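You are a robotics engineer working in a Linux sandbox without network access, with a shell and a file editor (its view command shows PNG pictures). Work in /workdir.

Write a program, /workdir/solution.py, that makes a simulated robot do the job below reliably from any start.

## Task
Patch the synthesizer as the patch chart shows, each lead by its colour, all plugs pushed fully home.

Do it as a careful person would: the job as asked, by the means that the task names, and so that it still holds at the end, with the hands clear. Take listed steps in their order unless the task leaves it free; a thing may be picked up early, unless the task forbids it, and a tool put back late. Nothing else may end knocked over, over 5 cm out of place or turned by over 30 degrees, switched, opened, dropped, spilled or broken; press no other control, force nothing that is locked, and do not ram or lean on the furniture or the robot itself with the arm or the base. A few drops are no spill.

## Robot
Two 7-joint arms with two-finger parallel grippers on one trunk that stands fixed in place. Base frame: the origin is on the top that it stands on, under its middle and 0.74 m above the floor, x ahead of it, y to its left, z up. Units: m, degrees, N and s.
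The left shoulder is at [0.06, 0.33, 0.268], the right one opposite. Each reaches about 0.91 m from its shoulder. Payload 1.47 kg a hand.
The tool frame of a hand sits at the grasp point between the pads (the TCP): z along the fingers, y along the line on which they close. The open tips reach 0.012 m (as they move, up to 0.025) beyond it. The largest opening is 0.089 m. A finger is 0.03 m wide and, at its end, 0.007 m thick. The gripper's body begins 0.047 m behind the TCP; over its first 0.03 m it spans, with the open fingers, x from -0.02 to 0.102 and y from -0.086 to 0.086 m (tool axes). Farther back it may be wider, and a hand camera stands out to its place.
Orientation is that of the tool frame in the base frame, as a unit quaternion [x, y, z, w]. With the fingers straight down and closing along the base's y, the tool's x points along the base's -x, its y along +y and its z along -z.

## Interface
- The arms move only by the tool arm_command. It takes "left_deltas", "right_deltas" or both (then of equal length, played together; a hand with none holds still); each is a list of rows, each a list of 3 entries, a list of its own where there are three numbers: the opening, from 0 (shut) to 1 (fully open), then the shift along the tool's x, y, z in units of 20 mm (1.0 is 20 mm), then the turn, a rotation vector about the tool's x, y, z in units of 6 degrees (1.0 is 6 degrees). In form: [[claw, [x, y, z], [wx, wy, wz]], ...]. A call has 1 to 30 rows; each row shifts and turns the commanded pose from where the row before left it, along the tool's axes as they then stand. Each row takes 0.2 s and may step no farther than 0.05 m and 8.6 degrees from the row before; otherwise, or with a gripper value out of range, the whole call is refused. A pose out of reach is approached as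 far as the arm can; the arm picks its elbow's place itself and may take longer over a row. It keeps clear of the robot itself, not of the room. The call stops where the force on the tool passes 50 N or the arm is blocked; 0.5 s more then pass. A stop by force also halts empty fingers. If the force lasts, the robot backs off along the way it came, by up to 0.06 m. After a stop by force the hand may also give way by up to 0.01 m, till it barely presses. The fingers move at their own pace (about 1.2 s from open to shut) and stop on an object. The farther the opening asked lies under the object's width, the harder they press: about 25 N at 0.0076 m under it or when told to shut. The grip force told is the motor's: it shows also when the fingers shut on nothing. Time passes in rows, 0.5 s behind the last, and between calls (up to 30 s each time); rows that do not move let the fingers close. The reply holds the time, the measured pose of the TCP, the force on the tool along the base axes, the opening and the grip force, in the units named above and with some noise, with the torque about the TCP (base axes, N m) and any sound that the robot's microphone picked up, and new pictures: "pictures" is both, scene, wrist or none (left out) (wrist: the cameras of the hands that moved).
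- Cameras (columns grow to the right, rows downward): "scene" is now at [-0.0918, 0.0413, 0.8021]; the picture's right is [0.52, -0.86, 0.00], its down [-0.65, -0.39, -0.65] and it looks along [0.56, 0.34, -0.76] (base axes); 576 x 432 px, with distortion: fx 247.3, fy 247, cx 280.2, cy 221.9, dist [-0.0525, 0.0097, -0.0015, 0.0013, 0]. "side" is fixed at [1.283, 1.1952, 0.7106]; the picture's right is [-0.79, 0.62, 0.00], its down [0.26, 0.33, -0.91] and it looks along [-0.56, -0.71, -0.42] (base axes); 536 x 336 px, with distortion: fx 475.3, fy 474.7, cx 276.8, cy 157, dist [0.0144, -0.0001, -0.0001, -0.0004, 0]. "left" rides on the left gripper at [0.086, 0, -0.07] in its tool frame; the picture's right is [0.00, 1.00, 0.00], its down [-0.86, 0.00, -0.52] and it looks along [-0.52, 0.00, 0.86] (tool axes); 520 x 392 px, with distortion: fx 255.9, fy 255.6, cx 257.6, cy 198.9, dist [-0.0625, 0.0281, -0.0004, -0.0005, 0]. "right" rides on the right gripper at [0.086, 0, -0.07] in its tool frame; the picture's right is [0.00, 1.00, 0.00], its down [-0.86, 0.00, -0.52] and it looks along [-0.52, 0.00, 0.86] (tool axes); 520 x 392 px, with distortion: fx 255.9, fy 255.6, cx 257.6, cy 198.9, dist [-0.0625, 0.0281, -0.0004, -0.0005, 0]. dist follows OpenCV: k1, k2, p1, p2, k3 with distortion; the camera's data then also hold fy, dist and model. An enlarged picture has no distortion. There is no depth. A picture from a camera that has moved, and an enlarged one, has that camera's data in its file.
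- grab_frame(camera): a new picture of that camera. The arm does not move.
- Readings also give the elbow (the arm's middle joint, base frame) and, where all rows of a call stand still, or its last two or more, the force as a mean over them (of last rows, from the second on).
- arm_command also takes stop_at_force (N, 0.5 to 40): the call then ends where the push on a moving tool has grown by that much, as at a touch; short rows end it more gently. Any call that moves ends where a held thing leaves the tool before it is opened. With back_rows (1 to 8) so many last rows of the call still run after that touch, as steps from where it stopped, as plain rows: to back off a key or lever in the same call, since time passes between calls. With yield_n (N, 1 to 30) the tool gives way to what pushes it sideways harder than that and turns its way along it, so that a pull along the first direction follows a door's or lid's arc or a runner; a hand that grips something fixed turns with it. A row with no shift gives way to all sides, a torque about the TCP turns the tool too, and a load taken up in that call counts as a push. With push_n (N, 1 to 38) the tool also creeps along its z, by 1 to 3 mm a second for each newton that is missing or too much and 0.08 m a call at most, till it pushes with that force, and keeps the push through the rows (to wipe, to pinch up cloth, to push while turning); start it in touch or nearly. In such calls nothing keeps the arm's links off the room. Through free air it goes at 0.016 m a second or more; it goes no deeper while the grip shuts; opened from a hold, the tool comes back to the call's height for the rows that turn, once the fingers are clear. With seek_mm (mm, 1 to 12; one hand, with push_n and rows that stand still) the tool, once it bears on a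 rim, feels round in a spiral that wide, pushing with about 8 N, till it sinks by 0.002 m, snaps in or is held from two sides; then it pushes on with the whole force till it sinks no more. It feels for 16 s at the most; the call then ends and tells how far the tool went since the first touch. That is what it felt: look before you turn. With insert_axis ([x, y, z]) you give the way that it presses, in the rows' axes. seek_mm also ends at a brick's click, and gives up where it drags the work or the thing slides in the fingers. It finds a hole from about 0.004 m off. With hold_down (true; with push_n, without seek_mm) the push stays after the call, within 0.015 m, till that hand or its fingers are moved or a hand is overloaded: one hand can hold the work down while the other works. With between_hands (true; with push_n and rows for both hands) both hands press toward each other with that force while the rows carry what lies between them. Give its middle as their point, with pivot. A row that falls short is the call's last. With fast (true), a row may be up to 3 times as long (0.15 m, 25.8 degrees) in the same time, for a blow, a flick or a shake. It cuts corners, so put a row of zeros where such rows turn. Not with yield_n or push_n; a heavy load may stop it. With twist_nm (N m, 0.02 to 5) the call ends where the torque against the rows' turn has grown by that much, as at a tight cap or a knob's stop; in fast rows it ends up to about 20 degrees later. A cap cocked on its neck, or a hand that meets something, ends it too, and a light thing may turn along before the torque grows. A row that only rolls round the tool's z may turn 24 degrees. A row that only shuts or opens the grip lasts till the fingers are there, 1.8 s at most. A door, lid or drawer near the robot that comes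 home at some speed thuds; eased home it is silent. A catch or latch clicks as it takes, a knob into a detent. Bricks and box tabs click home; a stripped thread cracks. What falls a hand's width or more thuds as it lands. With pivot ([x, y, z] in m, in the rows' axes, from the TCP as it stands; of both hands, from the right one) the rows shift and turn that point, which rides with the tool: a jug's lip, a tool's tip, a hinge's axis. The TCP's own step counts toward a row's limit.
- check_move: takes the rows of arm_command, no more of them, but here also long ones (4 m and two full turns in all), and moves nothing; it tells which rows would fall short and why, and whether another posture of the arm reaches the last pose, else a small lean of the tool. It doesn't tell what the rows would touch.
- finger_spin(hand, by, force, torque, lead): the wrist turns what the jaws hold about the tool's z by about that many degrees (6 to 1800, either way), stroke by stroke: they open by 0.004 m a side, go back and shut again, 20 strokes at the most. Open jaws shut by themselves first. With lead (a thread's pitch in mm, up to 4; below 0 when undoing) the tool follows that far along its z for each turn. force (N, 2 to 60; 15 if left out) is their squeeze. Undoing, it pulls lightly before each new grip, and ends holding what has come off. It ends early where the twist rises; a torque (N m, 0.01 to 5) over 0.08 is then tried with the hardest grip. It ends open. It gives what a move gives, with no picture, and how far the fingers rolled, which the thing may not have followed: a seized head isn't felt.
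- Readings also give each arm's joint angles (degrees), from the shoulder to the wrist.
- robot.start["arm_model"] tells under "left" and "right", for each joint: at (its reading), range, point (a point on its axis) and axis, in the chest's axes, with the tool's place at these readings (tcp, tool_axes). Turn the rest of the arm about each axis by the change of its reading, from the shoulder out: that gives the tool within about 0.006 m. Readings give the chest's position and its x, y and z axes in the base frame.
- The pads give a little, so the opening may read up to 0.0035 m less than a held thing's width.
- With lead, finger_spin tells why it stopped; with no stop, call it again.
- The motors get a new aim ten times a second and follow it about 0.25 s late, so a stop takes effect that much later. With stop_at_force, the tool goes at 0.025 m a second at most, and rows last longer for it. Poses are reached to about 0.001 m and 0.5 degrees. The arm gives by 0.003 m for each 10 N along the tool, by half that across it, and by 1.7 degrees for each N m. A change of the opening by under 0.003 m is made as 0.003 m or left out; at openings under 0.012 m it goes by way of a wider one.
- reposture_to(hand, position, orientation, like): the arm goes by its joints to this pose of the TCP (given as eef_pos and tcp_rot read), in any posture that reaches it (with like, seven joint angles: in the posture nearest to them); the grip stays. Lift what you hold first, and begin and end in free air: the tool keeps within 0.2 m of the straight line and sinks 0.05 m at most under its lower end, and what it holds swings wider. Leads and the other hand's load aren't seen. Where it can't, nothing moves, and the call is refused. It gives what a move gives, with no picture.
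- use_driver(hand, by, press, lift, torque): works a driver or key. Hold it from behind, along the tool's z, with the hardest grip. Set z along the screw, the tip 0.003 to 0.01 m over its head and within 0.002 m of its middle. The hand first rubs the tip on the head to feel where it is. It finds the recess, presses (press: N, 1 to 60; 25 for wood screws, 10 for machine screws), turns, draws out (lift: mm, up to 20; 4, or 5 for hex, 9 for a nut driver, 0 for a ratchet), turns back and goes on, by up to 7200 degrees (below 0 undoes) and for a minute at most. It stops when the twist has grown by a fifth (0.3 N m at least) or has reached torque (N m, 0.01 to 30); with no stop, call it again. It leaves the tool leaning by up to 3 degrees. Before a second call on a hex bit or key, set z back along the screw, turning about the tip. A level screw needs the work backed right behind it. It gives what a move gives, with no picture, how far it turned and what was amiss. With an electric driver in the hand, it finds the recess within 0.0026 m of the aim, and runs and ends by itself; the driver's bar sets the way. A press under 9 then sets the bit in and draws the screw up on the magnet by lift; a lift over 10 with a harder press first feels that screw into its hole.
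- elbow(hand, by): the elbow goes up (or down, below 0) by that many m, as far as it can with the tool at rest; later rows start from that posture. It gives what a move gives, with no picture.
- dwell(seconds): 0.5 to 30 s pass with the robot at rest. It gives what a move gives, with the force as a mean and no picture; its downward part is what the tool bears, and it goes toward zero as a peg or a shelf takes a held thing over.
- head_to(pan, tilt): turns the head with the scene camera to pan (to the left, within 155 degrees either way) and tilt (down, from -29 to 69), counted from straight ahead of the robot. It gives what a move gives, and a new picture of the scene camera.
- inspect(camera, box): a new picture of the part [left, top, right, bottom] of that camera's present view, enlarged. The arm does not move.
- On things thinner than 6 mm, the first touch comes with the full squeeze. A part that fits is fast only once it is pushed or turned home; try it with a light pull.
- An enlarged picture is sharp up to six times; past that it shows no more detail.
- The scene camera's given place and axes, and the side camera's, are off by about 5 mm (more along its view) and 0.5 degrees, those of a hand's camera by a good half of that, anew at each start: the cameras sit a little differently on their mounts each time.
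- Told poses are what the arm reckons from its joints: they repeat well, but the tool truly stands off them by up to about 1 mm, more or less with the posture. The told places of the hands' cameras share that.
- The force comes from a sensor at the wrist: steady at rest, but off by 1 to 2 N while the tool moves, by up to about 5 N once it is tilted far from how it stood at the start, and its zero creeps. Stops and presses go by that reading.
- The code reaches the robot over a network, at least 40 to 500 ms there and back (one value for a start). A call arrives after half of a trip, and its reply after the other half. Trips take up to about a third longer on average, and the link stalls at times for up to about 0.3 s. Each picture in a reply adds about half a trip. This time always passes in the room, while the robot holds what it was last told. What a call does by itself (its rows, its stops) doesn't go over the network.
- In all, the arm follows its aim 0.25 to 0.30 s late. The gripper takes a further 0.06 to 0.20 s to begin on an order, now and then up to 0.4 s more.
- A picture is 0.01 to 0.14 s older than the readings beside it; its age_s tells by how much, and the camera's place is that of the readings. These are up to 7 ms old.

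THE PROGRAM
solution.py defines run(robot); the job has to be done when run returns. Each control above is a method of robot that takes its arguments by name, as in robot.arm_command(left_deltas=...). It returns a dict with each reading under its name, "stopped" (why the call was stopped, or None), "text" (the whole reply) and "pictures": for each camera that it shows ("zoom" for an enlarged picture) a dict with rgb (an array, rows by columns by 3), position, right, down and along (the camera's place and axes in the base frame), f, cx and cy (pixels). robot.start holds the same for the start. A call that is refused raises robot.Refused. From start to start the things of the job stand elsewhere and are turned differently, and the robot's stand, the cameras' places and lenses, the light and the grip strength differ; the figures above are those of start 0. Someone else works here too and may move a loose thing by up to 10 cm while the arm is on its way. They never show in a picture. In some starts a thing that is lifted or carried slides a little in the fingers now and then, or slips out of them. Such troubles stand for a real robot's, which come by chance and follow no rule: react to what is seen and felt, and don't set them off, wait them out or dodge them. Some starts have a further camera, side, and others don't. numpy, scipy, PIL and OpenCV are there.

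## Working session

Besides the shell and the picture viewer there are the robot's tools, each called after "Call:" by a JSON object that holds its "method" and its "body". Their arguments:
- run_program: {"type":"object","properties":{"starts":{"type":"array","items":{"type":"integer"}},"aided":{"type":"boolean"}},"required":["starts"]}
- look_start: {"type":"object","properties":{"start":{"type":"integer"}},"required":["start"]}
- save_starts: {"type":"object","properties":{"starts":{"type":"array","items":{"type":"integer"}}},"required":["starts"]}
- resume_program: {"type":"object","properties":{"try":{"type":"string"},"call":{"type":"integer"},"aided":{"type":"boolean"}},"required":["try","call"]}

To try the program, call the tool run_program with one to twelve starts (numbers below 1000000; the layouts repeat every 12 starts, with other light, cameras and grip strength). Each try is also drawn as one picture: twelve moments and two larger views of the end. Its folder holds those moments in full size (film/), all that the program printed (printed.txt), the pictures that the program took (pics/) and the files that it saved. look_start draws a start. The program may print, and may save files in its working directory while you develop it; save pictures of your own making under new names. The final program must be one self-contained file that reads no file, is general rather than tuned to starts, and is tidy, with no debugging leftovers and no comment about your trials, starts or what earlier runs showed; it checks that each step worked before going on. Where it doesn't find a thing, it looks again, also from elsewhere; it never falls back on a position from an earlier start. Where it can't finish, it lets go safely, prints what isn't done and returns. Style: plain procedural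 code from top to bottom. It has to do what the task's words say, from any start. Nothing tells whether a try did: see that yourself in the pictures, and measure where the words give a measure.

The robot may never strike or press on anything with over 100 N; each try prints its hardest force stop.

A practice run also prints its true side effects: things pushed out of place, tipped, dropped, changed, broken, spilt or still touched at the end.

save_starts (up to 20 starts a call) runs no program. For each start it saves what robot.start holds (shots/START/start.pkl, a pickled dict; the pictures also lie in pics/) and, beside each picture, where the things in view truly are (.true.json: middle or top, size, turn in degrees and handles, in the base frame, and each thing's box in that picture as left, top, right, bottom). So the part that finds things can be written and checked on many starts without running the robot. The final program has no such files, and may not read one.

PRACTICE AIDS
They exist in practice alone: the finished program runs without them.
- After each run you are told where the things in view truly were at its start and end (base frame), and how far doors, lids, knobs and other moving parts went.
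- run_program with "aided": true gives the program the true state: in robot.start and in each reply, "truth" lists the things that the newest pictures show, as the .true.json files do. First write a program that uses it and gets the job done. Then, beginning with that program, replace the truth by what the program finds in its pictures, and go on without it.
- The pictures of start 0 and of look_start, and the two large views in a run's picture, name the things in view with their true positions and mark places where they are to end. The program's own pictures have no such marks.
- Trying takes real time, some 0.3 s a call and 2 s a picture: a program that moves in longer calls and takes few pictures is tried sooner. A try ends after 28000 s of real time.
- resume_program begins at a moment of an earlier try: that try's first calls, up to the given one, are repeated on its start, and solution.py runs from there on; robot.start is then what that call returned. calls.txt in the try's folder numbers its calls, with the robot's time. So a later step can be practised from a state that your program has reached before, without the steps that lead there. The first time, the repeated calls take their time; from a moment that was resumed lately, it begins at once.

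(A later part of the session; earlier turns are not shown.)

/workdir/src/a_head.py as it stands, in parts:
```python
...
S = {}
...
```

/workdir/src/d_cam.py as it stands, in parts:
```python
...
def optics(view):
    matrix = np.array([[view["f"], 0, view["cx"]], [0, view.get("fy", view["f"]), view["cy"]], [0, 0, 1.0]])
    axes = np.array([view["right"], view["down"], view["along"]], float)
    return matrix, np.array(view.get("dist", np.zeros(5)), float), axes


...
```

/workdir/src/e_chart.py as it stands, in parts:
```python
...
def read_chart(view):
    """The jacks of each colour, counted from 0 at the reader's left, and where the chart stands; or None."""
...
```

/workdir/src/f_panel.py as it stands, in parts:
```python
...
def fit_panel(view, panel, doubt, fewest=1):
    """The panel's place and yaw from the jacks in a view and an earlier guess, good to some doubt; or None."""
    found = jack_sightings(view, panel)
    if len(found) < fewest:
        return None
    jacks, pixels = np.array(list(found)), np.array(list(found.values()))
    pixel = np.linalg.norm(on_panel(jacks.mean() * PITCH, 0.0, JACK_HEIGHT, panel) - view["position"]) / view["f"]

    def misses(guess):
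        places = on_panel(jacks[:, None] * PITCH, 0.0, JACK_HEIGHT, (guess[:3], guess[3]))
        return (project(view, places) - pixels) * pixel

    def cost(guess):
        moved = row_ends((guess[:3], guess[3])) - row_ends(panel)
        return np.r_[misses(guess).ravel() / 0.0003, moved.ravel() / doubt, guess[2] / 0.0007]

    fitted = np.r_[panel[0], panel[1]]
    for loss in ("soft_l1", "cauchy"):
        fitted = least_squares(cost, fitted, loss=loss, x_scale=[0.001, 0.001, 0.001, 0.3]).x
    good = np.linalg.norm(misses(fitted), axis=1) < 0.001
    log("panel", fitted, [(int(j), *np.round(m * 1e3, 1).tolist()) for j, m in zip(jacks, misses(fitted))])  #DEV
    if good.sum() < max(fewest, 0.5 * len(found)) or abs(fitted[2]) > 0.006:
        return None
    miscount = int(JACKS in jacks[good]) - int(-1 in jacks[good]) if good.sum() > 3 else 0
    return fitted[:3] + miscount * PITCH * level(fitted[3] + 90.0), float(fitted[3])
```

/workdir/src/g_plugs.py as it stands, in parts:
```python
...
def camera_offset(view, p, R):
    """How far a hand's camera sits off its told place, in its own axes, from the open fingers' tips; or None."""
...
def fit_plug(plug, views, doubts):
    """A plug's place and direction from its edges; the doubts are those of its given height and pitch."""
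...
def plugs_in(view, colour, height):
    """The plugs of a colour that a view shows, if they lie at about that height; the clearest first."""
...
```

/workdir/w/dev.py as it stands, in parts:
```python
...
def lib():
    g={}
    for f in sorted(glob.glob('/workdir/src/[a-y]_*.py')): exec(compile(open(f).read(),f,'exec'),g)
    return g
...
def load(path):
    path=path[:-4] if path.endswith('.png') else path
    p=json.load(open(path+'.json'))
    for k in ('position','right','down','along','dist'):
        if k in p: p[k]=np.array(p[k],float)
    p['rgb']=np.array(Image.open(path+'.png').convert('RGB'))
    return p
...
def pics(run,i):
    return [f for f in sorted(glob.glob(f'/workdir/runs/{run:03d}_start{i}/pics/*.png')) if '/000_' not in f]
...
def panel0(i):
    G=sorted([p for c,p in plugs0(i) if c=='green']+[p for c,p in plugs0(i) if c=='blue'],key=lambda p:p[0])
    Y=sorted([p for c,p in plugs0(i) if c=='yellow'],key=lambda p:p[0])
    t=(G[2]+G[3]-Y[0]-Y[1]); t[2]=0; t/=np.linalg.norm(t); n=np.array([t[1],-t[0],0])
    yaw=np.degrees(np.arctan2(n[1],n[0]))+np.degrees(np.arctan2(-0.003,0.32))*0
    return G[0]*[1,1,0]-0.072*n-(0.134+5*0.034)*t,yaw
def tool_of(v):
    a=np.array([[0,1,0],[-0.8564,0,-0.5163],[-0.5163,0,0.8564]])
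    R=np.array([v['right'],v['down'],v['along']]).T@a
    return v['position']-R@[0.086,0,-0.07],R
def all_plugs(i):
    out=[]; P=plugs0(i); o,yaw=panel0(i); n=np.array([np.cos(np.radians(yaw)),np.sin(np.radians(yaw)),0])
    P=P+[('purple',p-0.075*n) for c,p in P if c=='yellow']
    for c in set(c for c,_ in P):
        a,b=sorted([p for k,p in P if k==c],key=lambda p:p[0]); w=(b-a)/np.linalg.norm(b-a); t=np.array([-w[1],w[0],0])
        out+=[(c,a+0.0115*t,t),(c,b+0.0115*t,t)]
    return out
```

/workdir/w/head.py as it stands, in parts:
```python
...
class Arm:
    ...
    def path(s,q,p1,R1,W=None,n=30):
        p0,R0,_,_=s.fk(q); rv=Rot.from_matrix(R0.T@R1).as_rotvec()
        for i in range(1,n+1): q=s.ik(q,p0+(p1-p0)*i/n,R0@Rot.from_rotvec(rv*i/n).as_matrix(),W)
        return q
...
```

```bash
cd /workdir && cat w/t16.py; cat > w/t24.py <<'E'
import sys; sys.path.insert(0,'w')
from dev import *
g=lib(); L=[]; g['log']=lambda *a: L.append(a); globals().update(g)
S['home']={}
D=[]
for s in range(108,120):
    P=pics(11,s); T=all_plugs(s); S['chart']=read_chart(load(P[11]))[1]
    for h,(i,j) in enumerate(((6,7),(8,9))):
        v=load(P[i]); p,R=tool_of(v); off=camera_offset(v,p,R)
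        o=load(P[j]); pan=panel0(s); r=fit_panel(o,pan,0.02,5); z0=r[0][2] if r else np.nan
        if off is None: off=np.full(3,np.nan); z1=np.nan
        else:
            o['position']=o['position']+optics(o)[2].T@off; r=fit_panel(o,pan,0.02,5); z1=r[0][2] if r else np.nan
        zs=[]
        if h==0:
          for c,k in (('green',13),('green',15),('red',17),('red',19)):
            p,t=max([(p,t) for n,p,t in T if n==c],key=lambda a:a[0][0]); w=load(P[k]); f=min(plugs_in(w,c,p[2]),key=lambda f:np.linalg.norm(f['centre']-p)); f=fit_plug(f,[w],(0.02,0.05)); zs.append(f['centre'][2]-p[2])
        else: zs=[np.nan]*4
        D.append(np.r_[off,z0,z1,zs]*1e3); print(s,h,D[-1].round(1))
print(np.nanmean(D,0).round(2),np.nanstd(D,0).round(2))
E
sed -i 's/guess\[2\] \/ 0.0007/guess[2] \/ (doubt \/ 3)/; s/abs(fitted\[2\]) > 0.006/abs(fitted[2]) > 0.009/' src/f_panel.py; python3 w/t24.py
```

```text
import sys; sys.path.insert(0,'w')
from dev import *
g=lib(); L=[]; g['log']=lambda *a: L.append(a); globals().update(g)
O=[]
for s in range(108,120):
    P=pics(11,s); T=panel0(s); S['panel']=T; c=find_case(load(P[1]))
    for h,i in (('L',6),('R',8)):
        v=load(P[i]); L.clear(); o=camera_offset(v,*tool_of(v)); lk=[round(l[1],2) for l in L]
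        if o is None: print(s,h,None,lk); continue
        w=load(P[i+1]); r0=fit_panel(w,c); w['position']=w['position']+optics(w)[2].T@o; r=fit_panel(w,c)
        f=lambda r: None if r is None else ((on_panel(7*PITCH,0,0,r)-on_panel(7*PITCH,0,0))@np.array([level(T[1]+90),level(T[1]),UP]).T*1e3).round(1)
        print(s,h,(o*1e3).round(1),lk,f(r0),f(r),r and round(r[1]-T[1],2)); O.append(np.r_[o*1e3,f(r0),f(r)] if r and r0 else np.full(9,np.nan))
print(np.nanmean(O,0),np.nanstd(O,0))
108 0 [nan nan nan 3.9 nan 1.6 4.5 2.1 5.1]
108 1 [ nan  nan  nan -0.4  nan  nan  nan  nan  nan]
109 0 [nan nan nan 1.9 nan 1.9 0.8 1.3 0.8]
109 1 [nan nan nan 2.7 nan nan nan nan nan]
110 0 [-1.  -2.   2.7  3.4  0.   0.9  0.9  1.5  4. ]
110 1 [nan nan nan 0.7 nan nan nan nan nan]
111 0 [nan nan nan 3.  nan 1.4 3.2 1.8 3.5]
111 1 [-0.6 -2.9  0.7  3.5  1.7  nan  nan  nan  nan]
112 0 [ 0.8 -0.9  0.3 -0.3 -0.9 -0.4 -0.2  0.7  0.5]
112 1 [-1.4 -0.6  3.1  2.7 -0.2  nan  nan  nan  nan]
113 0 [-1.8 -0.6 -6.4 -5.5 -0.5 -1.5 -1.5 -1.4 -1.5]
113 1 [nan nan nan nan nan nan nan nan nan]
114 0 [ 0.4  0.6  0.9 -1.1 -1.5 -0.1 -0.2  0.3  0.2]
114 1 [-1.1 -0.3  3.7  3.  -0.4  nan  nan  nan  nan]
115 0 [ 0.6  1.9  2.3 -0.1 -1.2 -0.8 -0.   0.4  0.2]
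115 1 [-0.3 -0.  -1.4 -2.5 -1.3  nan  nan  nan  nan]
116 0 [-3.4  0.  -0.7 -2.9 -2.1 -1.2 -0.8 -0.6 -0.4]
116 1 [nan nan nan 0.6 nan nan nan nan nan]
117 0 [-0.3 -0.5 -0.1 -0.7 -1.  -1.  -0.4  0.1  0.1]
117 1 [-0.6  0.9  0.6 -1.6 -1.6  nan  nan  nan  nan]
118 0 [nan nan nan 3.9 nan 2.  5.5 2.2 6.6]
118 1 [-1.3 -1.3  1.9  2.3 -0.   nan  nan  nan  nan]
119 0 [nan nan nan 7.  nan 2.4 5.9 2.8 6.8]
119 1 [ 1.   1.3  0.4 -0.8 -0.5  nan  nan  nan  nan]
[-0.65 -0.32  0.56  0.99 -0.68  0.44  1.47  0.93  2.16] [1.12 1.22 2.39 2.75 0.9  1.36 2.48 1.19 2.76]
```

View /workdir/w/a.png

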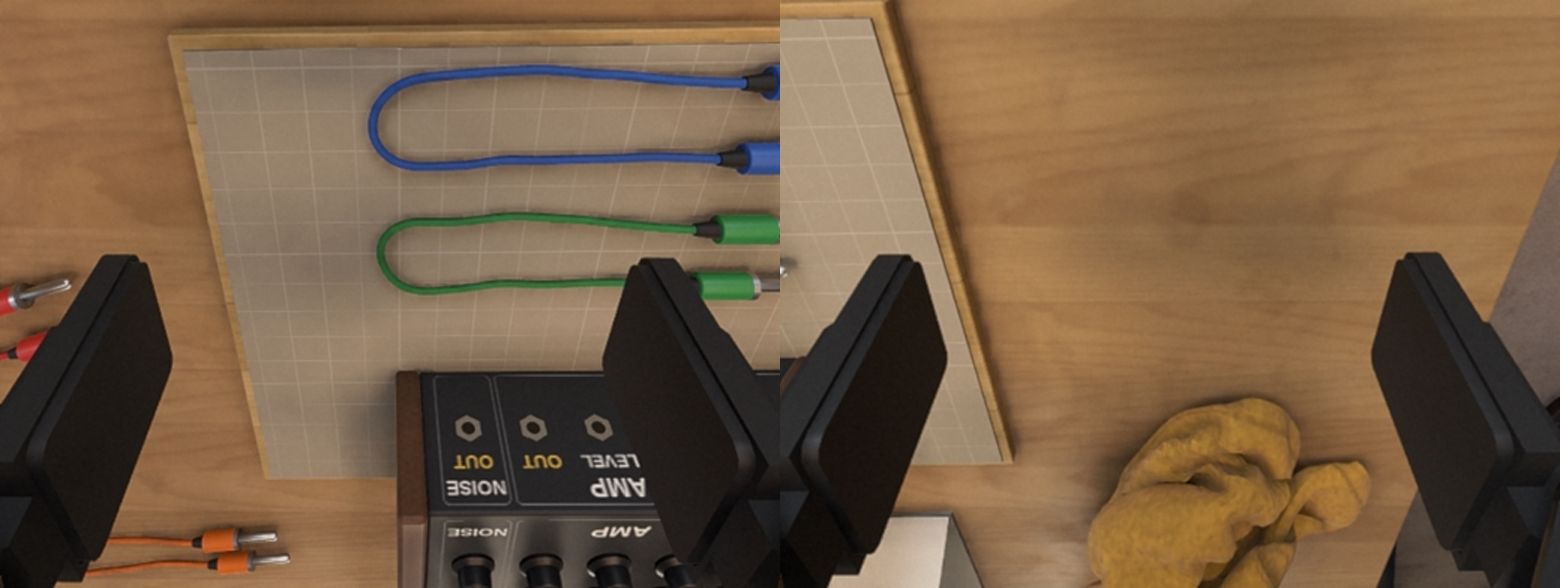

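```bash
cd /workdir && grep -l "seek_mm" runs/*/solution.py; grep -l "yield_n" runs/*/solution.py; grep -l "push_n" runs/*/solution.py; sed -n '/159.3 HOLE/,/SEAT/p' runs/013_start120/log.txt | grep -v "#" | cut -c1-150; sed -n '/282.4 HOLE/,/SEAT/p' runs/013_start120/log.txt | cut -c1-170
```

```text
runs/004_start0/solution.py
runs/004_start0/solution.py
 159.3 HOLE 7 left -0.0 0.0 depth 6.155 [-1.2989, -10.155, 0.7543] [-0.2, -2.0, 0.7]
 161.4 swing right 0.016
 169.4 BRACE -0.03 [0.1876, -0.1257, 0.0795] [0.1, 3.1, -1.2]
 170.3 push 21.691 0.6906 0.1386
 171.1 push 20.1911 2.087 0.1363
 172.0 push 19.6923 4.6845 0.2374
 172.8 push 19.1911 7.4831 0.3398
 173.6 push 18.4935 9.9747 0.1374
 174.5 push 17.9935 12.0652 0.2374
 175.3 push 14.2868 5.8832 0.3386
 176.2 push 12.8892 6.5867 0.2398
 177.0 push 12.8904 9.9806 0.2386
 177.9 push 12.7916 14.2686 0.1398
 178.7 push 12.6916 16.0673 0.0386
 179.6 push 12.6916 17.7637 -0.0626
 180.4 push 12.3904 17.8882 -0.0626
 181.2 push 11.6893 19.0811 -0.4625
 182.1 push 11.3928 22.7645 -0.6637
 182.9 push 11.2928 21.7845 -0.9637
 183.8 push 9.8906 23.0844 -1.9659
 184.6 push 9.393 23.1867 -2.5671
 185.5 push 9.193 24.9819 -2.6682
 186.3 push 4.191 17.2953 -3.5682
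 187.2 push 2.3911 16.4 -3.1705
 188.0 push 1.8911 18.1952 -3.3693
 188.9 push 1.7911 20.5857 -3.7728
 189.7 push 0.7959 21.2974 -3.267
 190.6 push -0.604 19.7951 -3.6717
 191.4 push -1.9063 21.8891 -3.4705
 191.4 PUSHED True -1.9063 21.8891
 192.2 push -1.8098 13.7037 -3.3717
 193.1 push -1.8086 8.6135 -3.6717
 193.9 push -1.8063 4.8207 -3.5728
 194.8 push -1.8086 3.8185 -3.6717
 195.6 push -1.9074 4.8973 -3.6728
 196.5 push -1.9074 2.8021 -3.5728
 202.1 SEAT 7 [0.4366, -2.3252, 0.0088] 1.0
 282.4 HOLE 5 left -0.0 0.0015 depth 8.5393 [-1.1363, -12.5393, 0.454] [1.0, -0.1, 0.0]
 284.1    #248 arm R [0.4204, -0.4601, 0.2995] [46, -34, -51, 122, -27, 81, 4] F [0.6, 0.5, -0.7] 0.0  
 284.1 swing right 0.014
 286.7    #249 rep R [0.3135, -0.0074, 0.1898] [49, -20, -5, 153, 48, 31, -84] F [0.2, 3.6, -1.7] 0.0  
 287.8    #250 arm R [0.3147, -0.0076, 0.1348] [54, -12, -7, 153, 62, 24, -100] F [0.3, 3.0, -1.7] 0.0  
 290.6    #251 arm R [0.3141, -0.0072, 0.0805] [56, -1, -8, 151, 83, 22, -120] F [0.4, 3.1, -1.8] 0.0  
 292.5    #252 arm R [0.3255, -0.0072, 0.0801] [55, 0, -9, 149, 81, 23, -120] F [-0.1, 3.2, -1.5] 0.0 stopped in row 7 (right hand): the force on the tool changed by as m
 292.5 BRACE -0.03 [0.1199, -0.1254, 0.0801] [-0.1, 3.2, -1.5]
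 293.4    #253 arm L [0.4907, 0.0453, 0.0684] [49, 21, -16, 117, 8, 40, 29] F [3.1, -1.1, 0.0] 0.0135  
 293.4 push 20.0953 2.9892 0.2553
 294.2    #254 arm L [0.4897, 0.0454, 0.0687] [49, 21, -16, 118, 8, 40, 29] F [4.8, -1.9, -0.7] 0.0135  
 294.2 push 19.0971 4.6751 0.3553
 295.1    #255 arm L [0.4873, 0.0452, 0.0683] [48, 21, -15, 118, 8, 40, 28] F [3.3, -2.0, -0.2] 0.0135  
 295.1 push 16.694 3.1736 0.2553
 295.9    #256 arm L [0.4855, 0.0453, 0.0684] [49, 21, -16, 118, 7, 40, 29] F [3.6, -1.9, -0.4] 0.0135  
 295.9 push 14.896 3.4753 0.257
 296.8    #257 arm L [0.4843, 0.0447, 0.0687] [49, 21, -16, 119, 7, 40, 29] F [5.1, -0.8, -1.5] 0.0135  
 296.8 push 13.6858 4.9941 0.3553
 297.6    #258 arm L [0.4835, 0.0452, 0.0685] [49, 21, -16, 119, 8, 40, 29] F [7.7, -2.0, -1.9] 0.0135  
 297.6 push 12.8946 7.5729 0.357
 298.4    #259 arm L [0.4831, 0.0453, 0.0686] [49, 20, -16, 119, 7, 40, 30] F [10.4, -1.6, -2.8] 0.0135  
 298.4 push 12.4964 10.2794 0.2536
 299.3    #260 arm L [0.4829, 0.0451, 0.0685] [49, 20, -15, 119, 8, 40, 29] F [9.6, -1.0, -1.0] 0.0135  
 299.3 push 12.293 9.4899 0.4518
 300.1    #261 arm L [0.4825, 0.0452, 0.0685] [49, 20, -15, 119, 8, 39, 29] F [12.2, -1.5, -2.1] 0.0135  
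 300.1 push 11.8948 12.0809 0.3553
 301.0    #262 arm L [0.4825, 0.0452, 0.0686] [49, 20, -16, 119, 7, 39, 30] F [13.9, -2.2, -2.9] 0.0135  
 301.0 push 11.8948 13.7685 0.357
 301.8    #263 arm L [0.4797, 0.0449, 0.0685] [49, 20, -15, 119, 7, 40, 29] F [11.0, -1.8, -0.8] 0.0135  
 301.8 push 9.09 10.8759 0.2553
 302.6    #264 arm L [0.4782, 0.0448, 0.068] [49, 20, -15, 119, 7, 40, 29] F [10.7, -1.2, 0.3] 0.0135  
 302.6 push 7.5885 10.5863 0.0519
 303.5    #265 arm L [0.4771, 0.0452, 0.0684] [49, 20, -15, 120, 7, 39, 30] F [10.0, -1.0, 0.9] 0.0135  
 303.5 push 6.4956 9.8899 0.0536
 304.4    #266 arm L [0.4762, 0.045, 0.0685] [49, 20, -15, 120, 7, 39, 30] F [10.6, -1.0, 0.6] 0.0135  
 304.4 push 5.5922 10.4898 -0.0464
 305.2    #267 arm L [0.4744, 0.0452, 0.0683] [50, 20, -15, 120, 7, 40, 31] F [10.8, -0.9, 0.7] 0.0135  
 305.2 push 3.796 10.6915 0.0571
 306.1    #268 arm L [0.4741, 0.0452, 0.0686] [50, 19, -15, 121, 7, 39, 31] F [12.5, -1.1, 0.2] 0.0135  
 306.1 push 3.496 12.3878 -0.0464
 306.9    #269 arm L [0.4723, 0.0447, 0.0685] [50, 19, -15, 121, 7, 39, 30] F [10.4, -0.8, 0.5] 0.0135  ['heard: snap']
 306.9 push 1.6876 10.2933 -0.3481
 307.7    #270 arm L [0.4716, 0.0449, 0.0684] [50, 19, -15, 121, 7, 39, 30] F [11.2, -0.9, 0.4] 0.0135  
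 307.7 push 0.9912 11.0914 -0.4463
 307.7 PUSHED True 0.9912 11.0914
 308.6    #271 arm L [0.4716, 0.0449, 0.0681] [50, 19, -15, 121, 7, 40, 30] F [7.5, -0.4, 1.7] 0.0135  
 308.6 push 0.9912 7.4006 -0.4481
 309.4    #272 arm L [0.4717, 0.0448, 0.068] [49, 19, -15, 120, 7, 40, 30] F [5.6, -0.1, 3.1] 0.0135  
 309.4 push 1.0895 5.5061 -0.4446
 310.3    #273 arm L [0.4715, 0.0449, 0.0683] [50, 19, -15, 121, 7, 39, 30] F [4.5, -1.0, 2.5] 0.0135  
 310.3 push 0.8912 4.3907 -0.3446
 311.1    #274 arm L [0.4715, 0.0449, 0.0683] [50, 19, -15, 121, 7, 39, 30] F [2.1, 0.5, 3.2] 0.0135  
 311.1 push 0.8912 2.017 -0.2464
 312.4    #275 arm L [0.47, 0.0446, 0.0664] [50, 19, -15, 121, 7, 39, 31] F [-0.1, -0.3, 0.4] 0.0203  
 313.8    #276 arm L [0.4693, 0.0444, 0.0959] [50, 16, -16, 120, 5, 43, 32] F [0.1, -0.3, 0.4] 0.0203  
 314.8    #277 arm R [0.3166, -0.0075, 0.0802] [56, -1, -8, 151, 82, 23, -119] F [0.0, 3.3, -1.7] 0.0  
 316.0    #278 arm R [0.3165, -0.0079, 0.1902] [49, -20, -5, 152, 47, 31, -84] F [0.6, 3.3, -1.6] 0.0  
 317.0    #279 arm L [0.4894, 0.045, 0.131] [49, 15, -16, 115, 5, 50, 31] F [-0.2, -0.5, -0.1] 0.0203  
 317.0    #280 grab_frame left pic 72
 317.0    #281 inspect left pic 73
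 317.0 SEAT 5 [-0.1638, -0.767, 0.0072] 1.0
```

View /workdir/runs/013_start120/film.png

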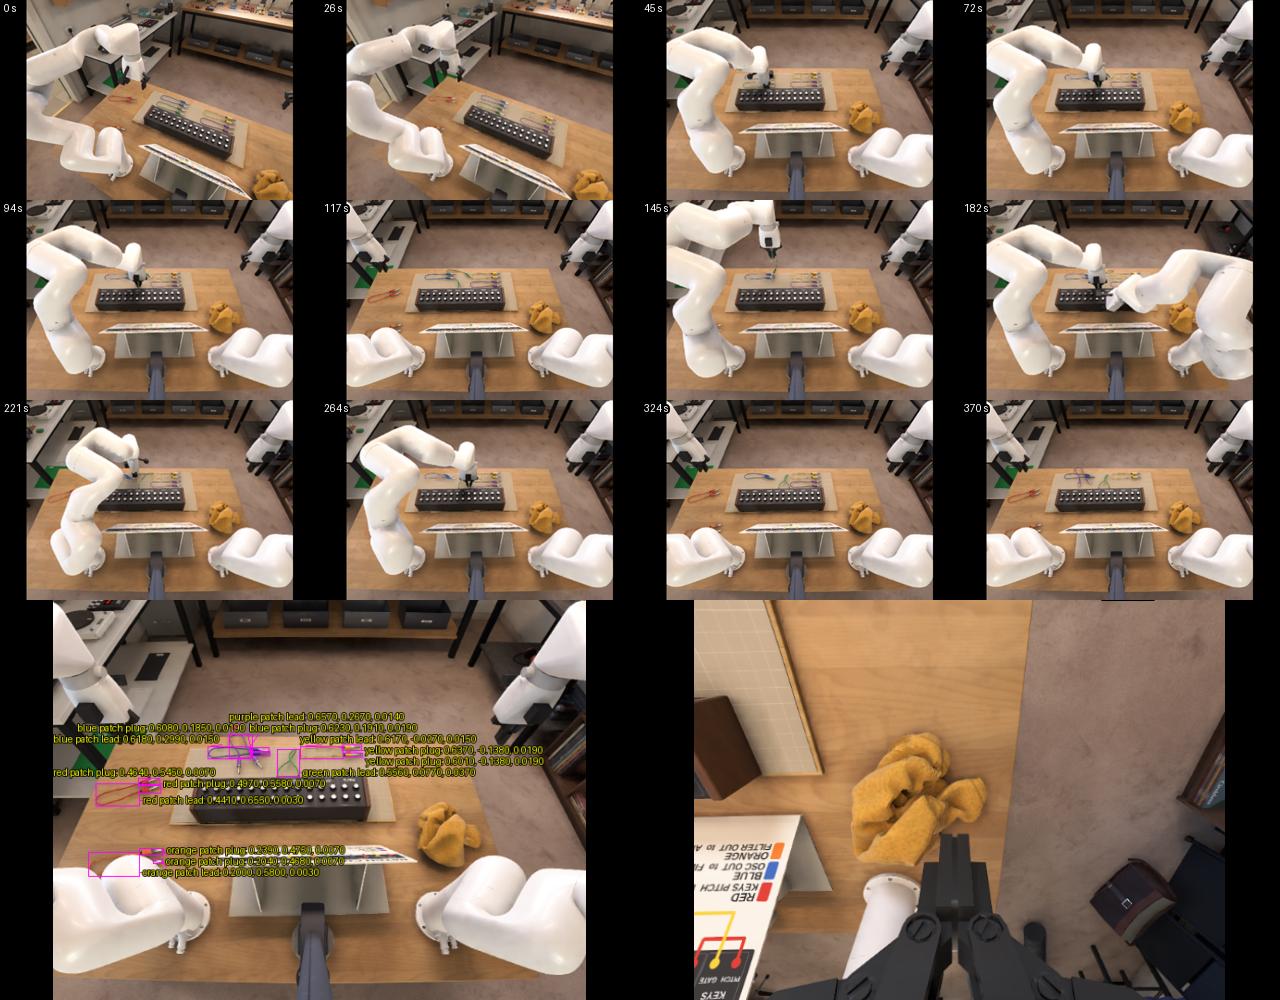

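```bash
cd /workdir && ls && ls src w runs && wc -l src/*.py && cat build.py
```

```text
build.py
pics
runs
shots
solution.py
src
start0
w
runs:
002_start0
003_start0
004_start0
005_start0
006_start0
007_start0
008_start0
008_start12
008_start24
009_start0
009_start1
009_start10
009_start11
009_start2
009_start3
009_start4
009_start5
009_start6
009_start7
009_start8
009_start9
010_start0
010_start3
011_start108
011_start109
011_start110
011_start111
011_start112
011_start113
011_start114
011_start115
011_start116
011_start117
011_start118
011_start119
012_start120
012_start124
013_start120
013_start124

src:
a_head.py
b_arm.py
c_move.py
d_cam.py
e_chart.py
f_panel.py
g_plugs.py
h_survey.py
i_plan.py
j_handle.py
y_dev.py
z_main.py

w:
a.png
b.png
base.py
cam.py
dev.py
e1.py
e2.py
e3.py
ed.py
exp.py
head.py
kin.py
m.py
mont.py
s1.py
scene0.png
scene1.png
scene2.png
side0.png
side1.png
side2.png
t1.py
t10.py
t11.py
t12.py
t13.py
t14.py
t15.py
t16.py
t17.py
t18.py
t19.py
t2.py
t20.py
t21.py
t22.py
t23.py
t24.py
t3.py
t4.py
t5.py
t6.py
t7.py
t8.py
t9.py
   75 src/a_head.py
  163 src/b_arm.py
  108 src/c_move.py
   82 src/d_cam.py
   94 src/e_chart.py
  101 src/f_panel.py
  130 src/g_plugs.py
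  145 src/h_survey.py
  117 src/i_plan.py
  240 src/j_handle.py
   15 src/y_dev.py
   59 src/z_main.py
 1329 total
import sys,glob,re
main=sys.argv[1] if len(sys.argv)>1 and sys.argv[1].endswith('.py') else 'src/z_main.py'
text=''.join(open(f).read() for f in sorted(glob.glob('src/[a-y]_*.py')))+open(main).read()
if 'final' in sys.argv:
    text=''.join(l for l in text.splitlines(True) if '#DEV' not in l)
    text=re.sub(r'\n{4,}','\n\n\n',text).rstrip()+'\n'
compile(text,'solution.py','exec')
open('solution.py','w').write(text); print(len(text.splitlines()),'lines')
```

```bash
cd /workdir && cat src/a_head.py src/b_arm.py src/c_move.py src/d_cam.py
```

```text
"""Patch the synthesizer as its patch chart shows.

A hand camera reads the chart and finds the jacks. Each lead is then taken
plug by plug: one hand sets the plug in its jack and pushes it home while the
other one braces the synthesizer from behind. Lengths are in metres, angles in
degrees and forces in newtons.
"""
import cv2
import numpy as np
from scipy.ndimage import gaussian_filter1d
from scipy.optimize import least_squares
from scipy.spatial.transform import Rotation

HANDS = ("left", "right")
SIDE = {"left": 1.0, "right": -1.0}
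OTHER = {"left": "right", "right": "left"}
UP = np.array([0.0, 0.0, 1.0])
STILL = [0.0, 0.0, 0.0]

# The hand.
FULL_OPENING = 0.089
FINGER_TIP = 0.025
FINGER_THICKNESS = 0.007
FINGER_CORNER = (0.015, 0.0444, 0.012)
LEAST_CLEARANCE = 0.016

# The synthesizer. Places on it are given along the row of jacks, out from the panel and up.
JACKS = 14
PITCH = 0.034
JACK_HEIGHT = 0.0465
CASE_DEPTH = 0.110
KNOB_HEIGHT = 0.098
KNOB_ROWS = (-0.045, -0.085)
MAT_HEIGHT = 0.012

# The chart, from the middle of its row of dots.
DOT_HEIGHT = 0.19
CHART_MARGIN = 0.2
CHART_WIDTH = 0.42
CHART_SLOPE = (0.135, -0.267)
CHART_TOP = (-0.036, 0.077)

# A plug, along its axis from the middle of its barrel; the cable leaves on the plus side.
BARREL_RADIUS = 0.0068
BARREL_END = 0.01245
SLEEVE_RADII = (0.0045, 0.003)
SLEEVE_END = 0.02215
CABLE_RADIUS = 0.002
COLLAR = -0.0155
PIN_TIP = -0.0455
LYING_HEIGHTS = (0.007, MAT_HEIGHT + 0.007)

# The grip on a plug: the opening before and after it, and the TCP behind and above the barrel's middle.
GRIP_OPENING = 0.027
RELEASE_OPENING = 0.021
GRIP_BACK = 0.0045
GRIP_DEPTH = 0.020

# A lead that is let down by one plug drops the other one this far to the side that it bends to.
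LEAD_SPREAD = 0.048
CARRY_HEIGHT = 0.155

# For each colour: its range of hues, the channel that is strong in it, the one that is weak, and
# by what share of the brightness they differ at least.
COLOURS = {"red": (-20, 12, 0, 1, 0.46), "orange": (12, 32, 0, 1, 0.37), "yellow": (33, 65, 1, 2, 0.36),
           "green": (80, 170, 1, 0, 0.20), "blue": (195, 248, 2, 0, 0.30), "purple": (252, 330, 2, 1, 0.20)}

# What is known so far: the last readings, the arms, the chart, the panel and the leads.
S = {}


class Setback(Exception):
    """A step did not work out and has to be tried anew."""


# ---------------------------------------------------------------- arm geometry

def unit(v):
    return np.asarray(v, float) / np.linalg.norm(v)


def wrap(angle):
    return (angle + 180.0) % 360.0 - 180.0


def heading(v):
    return float(np.degrees(np.arctan2(v[1], v[0])))


def level(yaw):
    return np.array([np.cos(np.radians(yaw)), np.sin(np.radians(yaw)), 0.0])


def turn(vector):
    """The matrix of a rotation vector given in degrees."""
    return cv2.Rodrigues(np.radians(np.asarray(vector, float)))[0]


def turn_between(start, end):
    """The rotation vector, in degrees and in the axes of start, that leads to end."""
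    return Rotation.from_matrix(start.T @ end).as_rotvec(degrees=True)


def tool_down(yaw, tilt=0.0, roll=0.0):
    """Fingers down, the camera's side toward yaw; tilt swings them away from it, roll to its left."""
    return turn([0, 0, yaw]) @ np.diag([1.0, -1.0, -1.0]) @ turn([0, -tilt, 0]) @ turn([roll, 0, 0])


def load_arm(start, hand):
    model = start["arm_model"][hand]
    chest = np.array(start["chest position"])
    return {"at": np.array(model["at"]), "range": np.array(model["range"]),
            "points": np.array(model["point"]) + chest,
            "axes": np.array([unit(a) for a in model["axis"]]),
            "tcp": np.array(model["tcp"]) + chest,
            "tool": Rotation.from_matrix(np.array(model["tool_axes"]).T).as_matrix(),
            "flipped": model["at"][0] < -30.0}


def forward(hand, joints):
    """The tool's place and axes, and a point on and the direction of each joint's axis."""
    arm = S["arms"][hand]
    R, shift, points, axes = np.eye(3), np.zeros(3), [], []
    for point, axis, angle in zip(arm["points"], arm["axes"], joints - arm["at"]):
        points.append(R @ point + shift)
        axes.append(R @ axis)
        step = turn(axis * angle)
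        shift = shift + R @ (point - step @ point)
        R = R @ step
    return R @ arm["tcp"] + shift, R @ arm["tool"], np.array(points), np.array(axes)


def settle(hand, joints, p, R, first=0):
    """Joint angles for a pose by least motion of the joints from `first` on, or None."""
    joints = np.array(joints, float)
    for _ in range(25):
        here, now, points, axes = forward(hand, joints)
        error = np.r_[p - here, 0.3 * Rotation.from_matrix(R @ now.T).as_rotvec()]
        if np.abs(error).max() < 2e-4:
            return joints
        J = np.vstack([np.cross(axes, here - points).T, 0.3 * axes.T])[:, first:]
        step = np.degrees(J.T @ np.linalg.solve(J @ J.T + 2e-5 * np.eye(6), error))
        joints[first:] += step / max(1.0, np.abs(step).max() / 20.0)
    return None


def within_range(hand, joints):
    arm = S["arms"][hand]
    margins = np.minimum(joints - arm["range"][:, 0], arm["range"][:, 1] - joints)
    return bool(margins.min() > 6.0 and 40.0 < joints[3] < (163.0 if arm["flipped"] else 180.0))


def follow(hand, joints, p, R):
    """The posture that straight rows from a posture to a pose end in, or None."""
    start, turned = forward(hand, joints)[:2]
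    vector = turn_between(turned, R)
    steps = int(1 + max(np.linalg.norm(p - start) / 0.04, np.linalg.norm(vector) / 12.0))
    for share in np.arange(1, steps + 1) / steps:
        joints = settle(hand, joints, start + (p - start) * share, turned @ turn(vector * share))
        if joints is None or not within_range(hand, joints):
            return None
    return joints


def postures(hand, p, R):
    """Elbow-up postures for a pose, the most usual first; near the shoulder the wrist may fold under."""
    arm = S["arms"][hand]
    offset = p - 0.25 * R[:, 2] - arm["points"][0]
    bearing = -SIDE[hand] * heading(offset)
    if np.linalg.norm(offset) > 0.72:
        return
    seeds = [(10.0, 105.0, 0.0, 60.0)]
    if np.linalg.norm(offset) < 0.36:
        seeds = [(-20.0, 155.0, -20.0, 35.0), (-5.0, 155.0, 160.0, -25.0), (-5.0, 155.0, -160.0, -25.0)]
    for lean, elbow, twist, wrist in seeds:
        for shoulder in (50.0, 42.0, 60.0, 34.0, 70.0, 82.0, 100.0):
            joints = np.array([shoulder, lean, bearing - shoulder, elbow, twist, wrist, 0.0])
            joints[6] = SIDE[hand] * wrap(heading(R[:, 0]) - heading(forward(hand, joints)[1][:, 0]))
            joints = settle(hand, joints, p, R, first=1)
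            if joints is None:
                continue
            if arm["flipped"]:
                joints[:3] = joints[0] - 180.0, -joints[1], joints[2] + 180.0
            joints[[2, 4, 6]] = wrap(joints[[2, 4, 6]])
            if within_range(hand, joints) and forward(hand, joints)[2][3][2] > 0.33:
                yield joints


def arm_balls(hand, joints):
    """Rows of x, y, z and radius that roughly fill the arm and the hand's body."""
    p, R, points, axes = forward(hand, joints)
    upper, bulge = -SIDE[hand] * axes[2], -SIDE[hand] * axes[1]
    balls = [np.r_[points[1] + upper * s, 0.053] for s in (0.06, 0.11, 0.16, 0.22, 0.28)]
    balls += [np.r_[points[1] + bulge * b + upper * s, 0.066]
              for b, s in ((0.09, 0.0), (0.09, 0.05), (0.09, 0.105), (0.045, 0.13))]
    balls += [np.r_[points[3] + (points[5] - points[3]) * s, 0.065] for s in (0, 0.25, 0.5, 0.75, 1)]
    balls += [np.r_[p - R[:, 2] * s, r] for s, r in ((0.085, 0.042), (0.14, 0.042), (0.22, 0.052))]
    balls.append(np.r_[p + R @ [0.086, 0.0, -0.07], 0.025])
    return np.array(balls)


def clearance(hand, joints):
    """How far a posture keeps from the chart and from the other arm."""
    balls = arm_balls(hand, joints)
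    others = arm_balls(OTHER[hand], joints_now(OTHER[hand]))
    gaps = np.linalg.norm(balls[:, None, :3] - others[:, :3], axis=2) - balls[:, 3:] - others[:, 3]
    if "chart" not in S:
        return float(gaps.min())
    corner, across, slope = S["chart"]
    away = balls[:, :3] - corner
    for side in (across, slope):
        away -= np.clip(away @ side / (side @ side), 0, 1)[:, None] * side
    return float(min(gaps.min(), (np.linalg.norm(away, axis=1) - balls[:, 3]).min()))


def best_posture(hand, p, R, onward=None):
    """A posture for a pose that keeps well clear, also at a pose that it goes on to in a line; or None."""
    best, widest = None, LEAST_CLEARANCE
    for joints in postures(hand, np.asarray(p, float), R):
        last = joints if onward is None else follow(hand, joints, *onward)
        clear = 0.0 if last is None else min(clearance(hand, joints), clearance(hand, last))
        if clear > 0.03:
            return joints
        if clear > widest:
            best, widest = joints, clear
    return best


def leaning_posture(hand, p, yaw, leans=(0.0, 15.0, 30.0, 45.0)):
    """A posture for a place with the fingers down, or swung outward no more than it takes; or None."""
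    hinge = unit(np.cross(p - S["arms"][hand]["points"][0], UP))
    for lean in leans:
        joints = best_posture(hand, p, turn(hinge * lean) @ tool_down(yaw))
        if joints is not None:
            return joints
    return None


# ---------------------------------------------------------------- moving

def call(control, **arguments):
    reply = getattr(S["robot"], control)(**arguments)
    if "left_eef_pos" in reply:
        S["now"] = reply
    trace(control, arguments, reply)  #DEV
    return reply


def pose(hand):
    return (np.array(S["now"][hand + "_eef_pos"]),
            Rotation.from_quat(S["now"][hand + "_tcp_rot"]).as_matrix())


def joints_now(hand):
    return np.array(S["now"][hand + "_joint angles"])


def force(hand):
    return np.array(S["now"][hand + "_contact_force"])


def grip_width(hand):
    return S["now"][hand + "_grip_width"]


def row(hand, shift=STILL, spin=STILL):
    """One row from a shift in metres and a turn in degrees, both in the tool's axes."""
    return [S["claw"][hand], [float(v) / 0.02 for v in shift], [float(v) / 6.0 for v in spin]]


def play(hand, rows, **options):
    for first in range(0, len(rows), 30):
        reply = call("arm_command", **{hand + "_deltas": rows[first:first + 30]}, **options)
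        if reply["stopped"]:
            break
    return reply


def set_grip(hand, width):
    S["claw"][hand] = float(width) / FULL_OPENING
    return play(hand, [row(hand)])


def glide(hand, p, R=None, step=0.04, **options):
    """Move the tool along a straight line."""
    here, now = pose(hand)
    vector = np.zeros(3) if R is None else turn_between(now, R)
    count = int(1 + max(np.linalg.norm(p - here) / step, np.linalg.norm(vector) / 8.0))
    rows = []
    for _ in range(count):
        rows.append(row(hand, now.T @ (p - here) / count, vector / count))
        now = now @ turn(vector / count)
    return play(hand, rows, **options)


def line_up(hand, p, R):
    """Move to a pose close by and take out what is left of the error."""
    for _ in range(3):
        glide(hand, p, R, step=0.01)
        if np.linalg.norm(pose(hand)[0] - p) < 0.0005:
            break


def rise(hand, height):
    here = pose(hand)[0]
    if here[2] < height - 0.005:
        glide(hand, np.array([here[0], here[1], height]))


def swing(hand, joints):
    """Go to a posture by the joints; both ends have to be in free air."""
    if joints is None:
        raise Setback(f"a place is out of the {hand} arm's reach")
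    log("swing", hand, min(clearance(hand, joints_now(hand) + (joints - joints_now(hand)) * s) for s in np.linspace(0, 1, 12)))  #DEV
    p, R = forward(hand, joints)[:2]
    try:
        call("reposture_to", hand=hand, position=[float(v) for v in p],
             orientation=[float(v) for v in Rotation.from_matrix(R).as_quat()],
             like=[float(v) for v in joints])
    except S["robot"].Refused as refusal:
        raise Setback(f"the {hand} arm finds no way: {refusal}")
    if np.linalg.norm(pose(hand)[0] - p) > 0.01:
        raise Setback(f"the {hand} arm did not get there")


def go(hand, p, R):
    swing(hand, best_posture(hand, p, R))


def park(hand):
    joints = S["arms"][hand]["rest"]
    if np.abs(joints_now(hand) - joints).max() > 10.0:
        rise(hand, 0.17)
        swing(hand, joints)


def wake(robot):
    S.clear()
    S.update(robot=robot, now=robot.start, claw={hand: 1.0 for hand in HANDS}, home={}, tried=[], held=None,
             offset={camera: np.zeros(3) for camera in HANDS + ("scene",)},
             arms={hand: load_arm(robot.start, hand) for hand in HANDS})
    for hand in HANDS:
        place = np.array([0.42, 0.46 * SIDE[hand], 0.30])
        S["arms"][hand]["rest"] = next(postures(hand, place, tool_down(0.0)))


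# ---------------------------------------------------------------- cameras

def mounted(camera, view):
    """A view with its camera's place put right."""
    return dict(view, position=np.array(view["position"]) + optics(view)[2].T @ S["offset"][camera])


def photo(camera):
    return mounted(camera, call("grab_frame", camera=camera)["pictures"][camera])


def enlarged(camera, box):
    return mounted(camera, call("inspect", camera=camera, box=[int(v) for v in box])["pictures"]["zoom"])


def close_up(camera, view, points, margin=10):
    """An enlarged picture of what a camera's present view shows round some places."""
    height, width = view["rgb"].shape[:2]
    pixels = project(view, np.array(points))
    low, high = pixels.min(axis=0) - margin, pixels.max(axis=0) + margin
    size = np.array([width, height]) * np.clip(((high - low) / [width, height]).max(), 1 / 6, 1)
    corner = np.clip((low + high - size) / 2, 0, [width, height] - size)
    return enlarged(camera, np.r_[corner, corner + size])


def optics(view):
    matrix = np.array([[view["f"], 0, view["cx"]], [0, view.get("fy", view["f"]), view["cy"]], [0, 0, 1.0]])
    axes = np.array([view["right"], view["down"], view["along"]], float)
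    return matrix, np.array(view.get("dist", np.zeros(5)), float), axes


def project(view, points):
    """The pixels of places; those behind or far beside the camera fall outside the picture."""
    matrix, (k1, k2, p1, p2, k3), axes = optics(view)
    seen = (points - view["position"]) @ axes.T
    depth = np.maximum(seen[..., 2], 1e-4)
    x, y = np.clip(seen[..., 0] / depth, -2, 2), np.clip(seen[..., 1] / depth, -2, 2)
    r = x * x + y * y
    gain = 1 + r * (k1 + r * (k2 + r * k3))
    u = x * gain + 2 * p1 * x * y + p2 * (r + 2 * x * x)
    v = y * gain + p1 * (r + 2 * y * y) + 2 * p2 * x * y
    return np.stack([u * matrix[0, 0] + matrix[0, 2], v * matrix[1, 1] + matrix[1, 2]], axis=-1)


def rays(view, pixels):
    matrix, dist, axes = optics(view)
    flat = cv2.undistortPoints(np.array(pixels, float).reshape(-1, 1, 2), matrix, dist).reshape(-1, 2)
    ways = np.c_[flat, np.ones(len(flat))] @ axes
    return ways / np.linalg.norm(ways, axis=1, keepdims=True)


def at_height(view, pixels, height):
    ways = rays(view, pixels)
    return view["position"] + ways * ((height - view["position"][2]) / ways[:, 2:])


def sample(view, image, points, outside=0):
    """The values of an image of a view at a two-dimensional array of places."""
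    pixels = project(view, points).astype(np.float32)
    return cv2.remap(image, pixels[..., 0], pixels[..., 1], cv2.INTER_LINEAR,
                     borderMode=cv2.BORDER_CONSTANT, borderValue=outside)


def grid(origin, across, along, us, vs):
    return origin + np.asarray(us)[None, :, None] * across + np.asarray(vs)[:, None, None] * along


def grey(view):
    return cv2.cvtColor(view["rgb"], cv2.COLOR_RGB2GRAY).astype(np.float32)


def morph(image, how, width, height=None):
    if height is None:
        return cv2.morphologyEx(image, how, cv2.getStructuringElement(cv2.MORPH_ELLIPSE, (width, width)))
    return cv2.morphologyEx(image, how, np.ones((height, width), np.uint8))


def outlines(mask):
    found = cv2.findContours(mask.astype(np.uint8), cv2.RETR_EXTERNAL, cv2.CHAIN_APPROX_NONE)[0]
    return sorted(found, key=cv2.contourArea, reverse=True)
```

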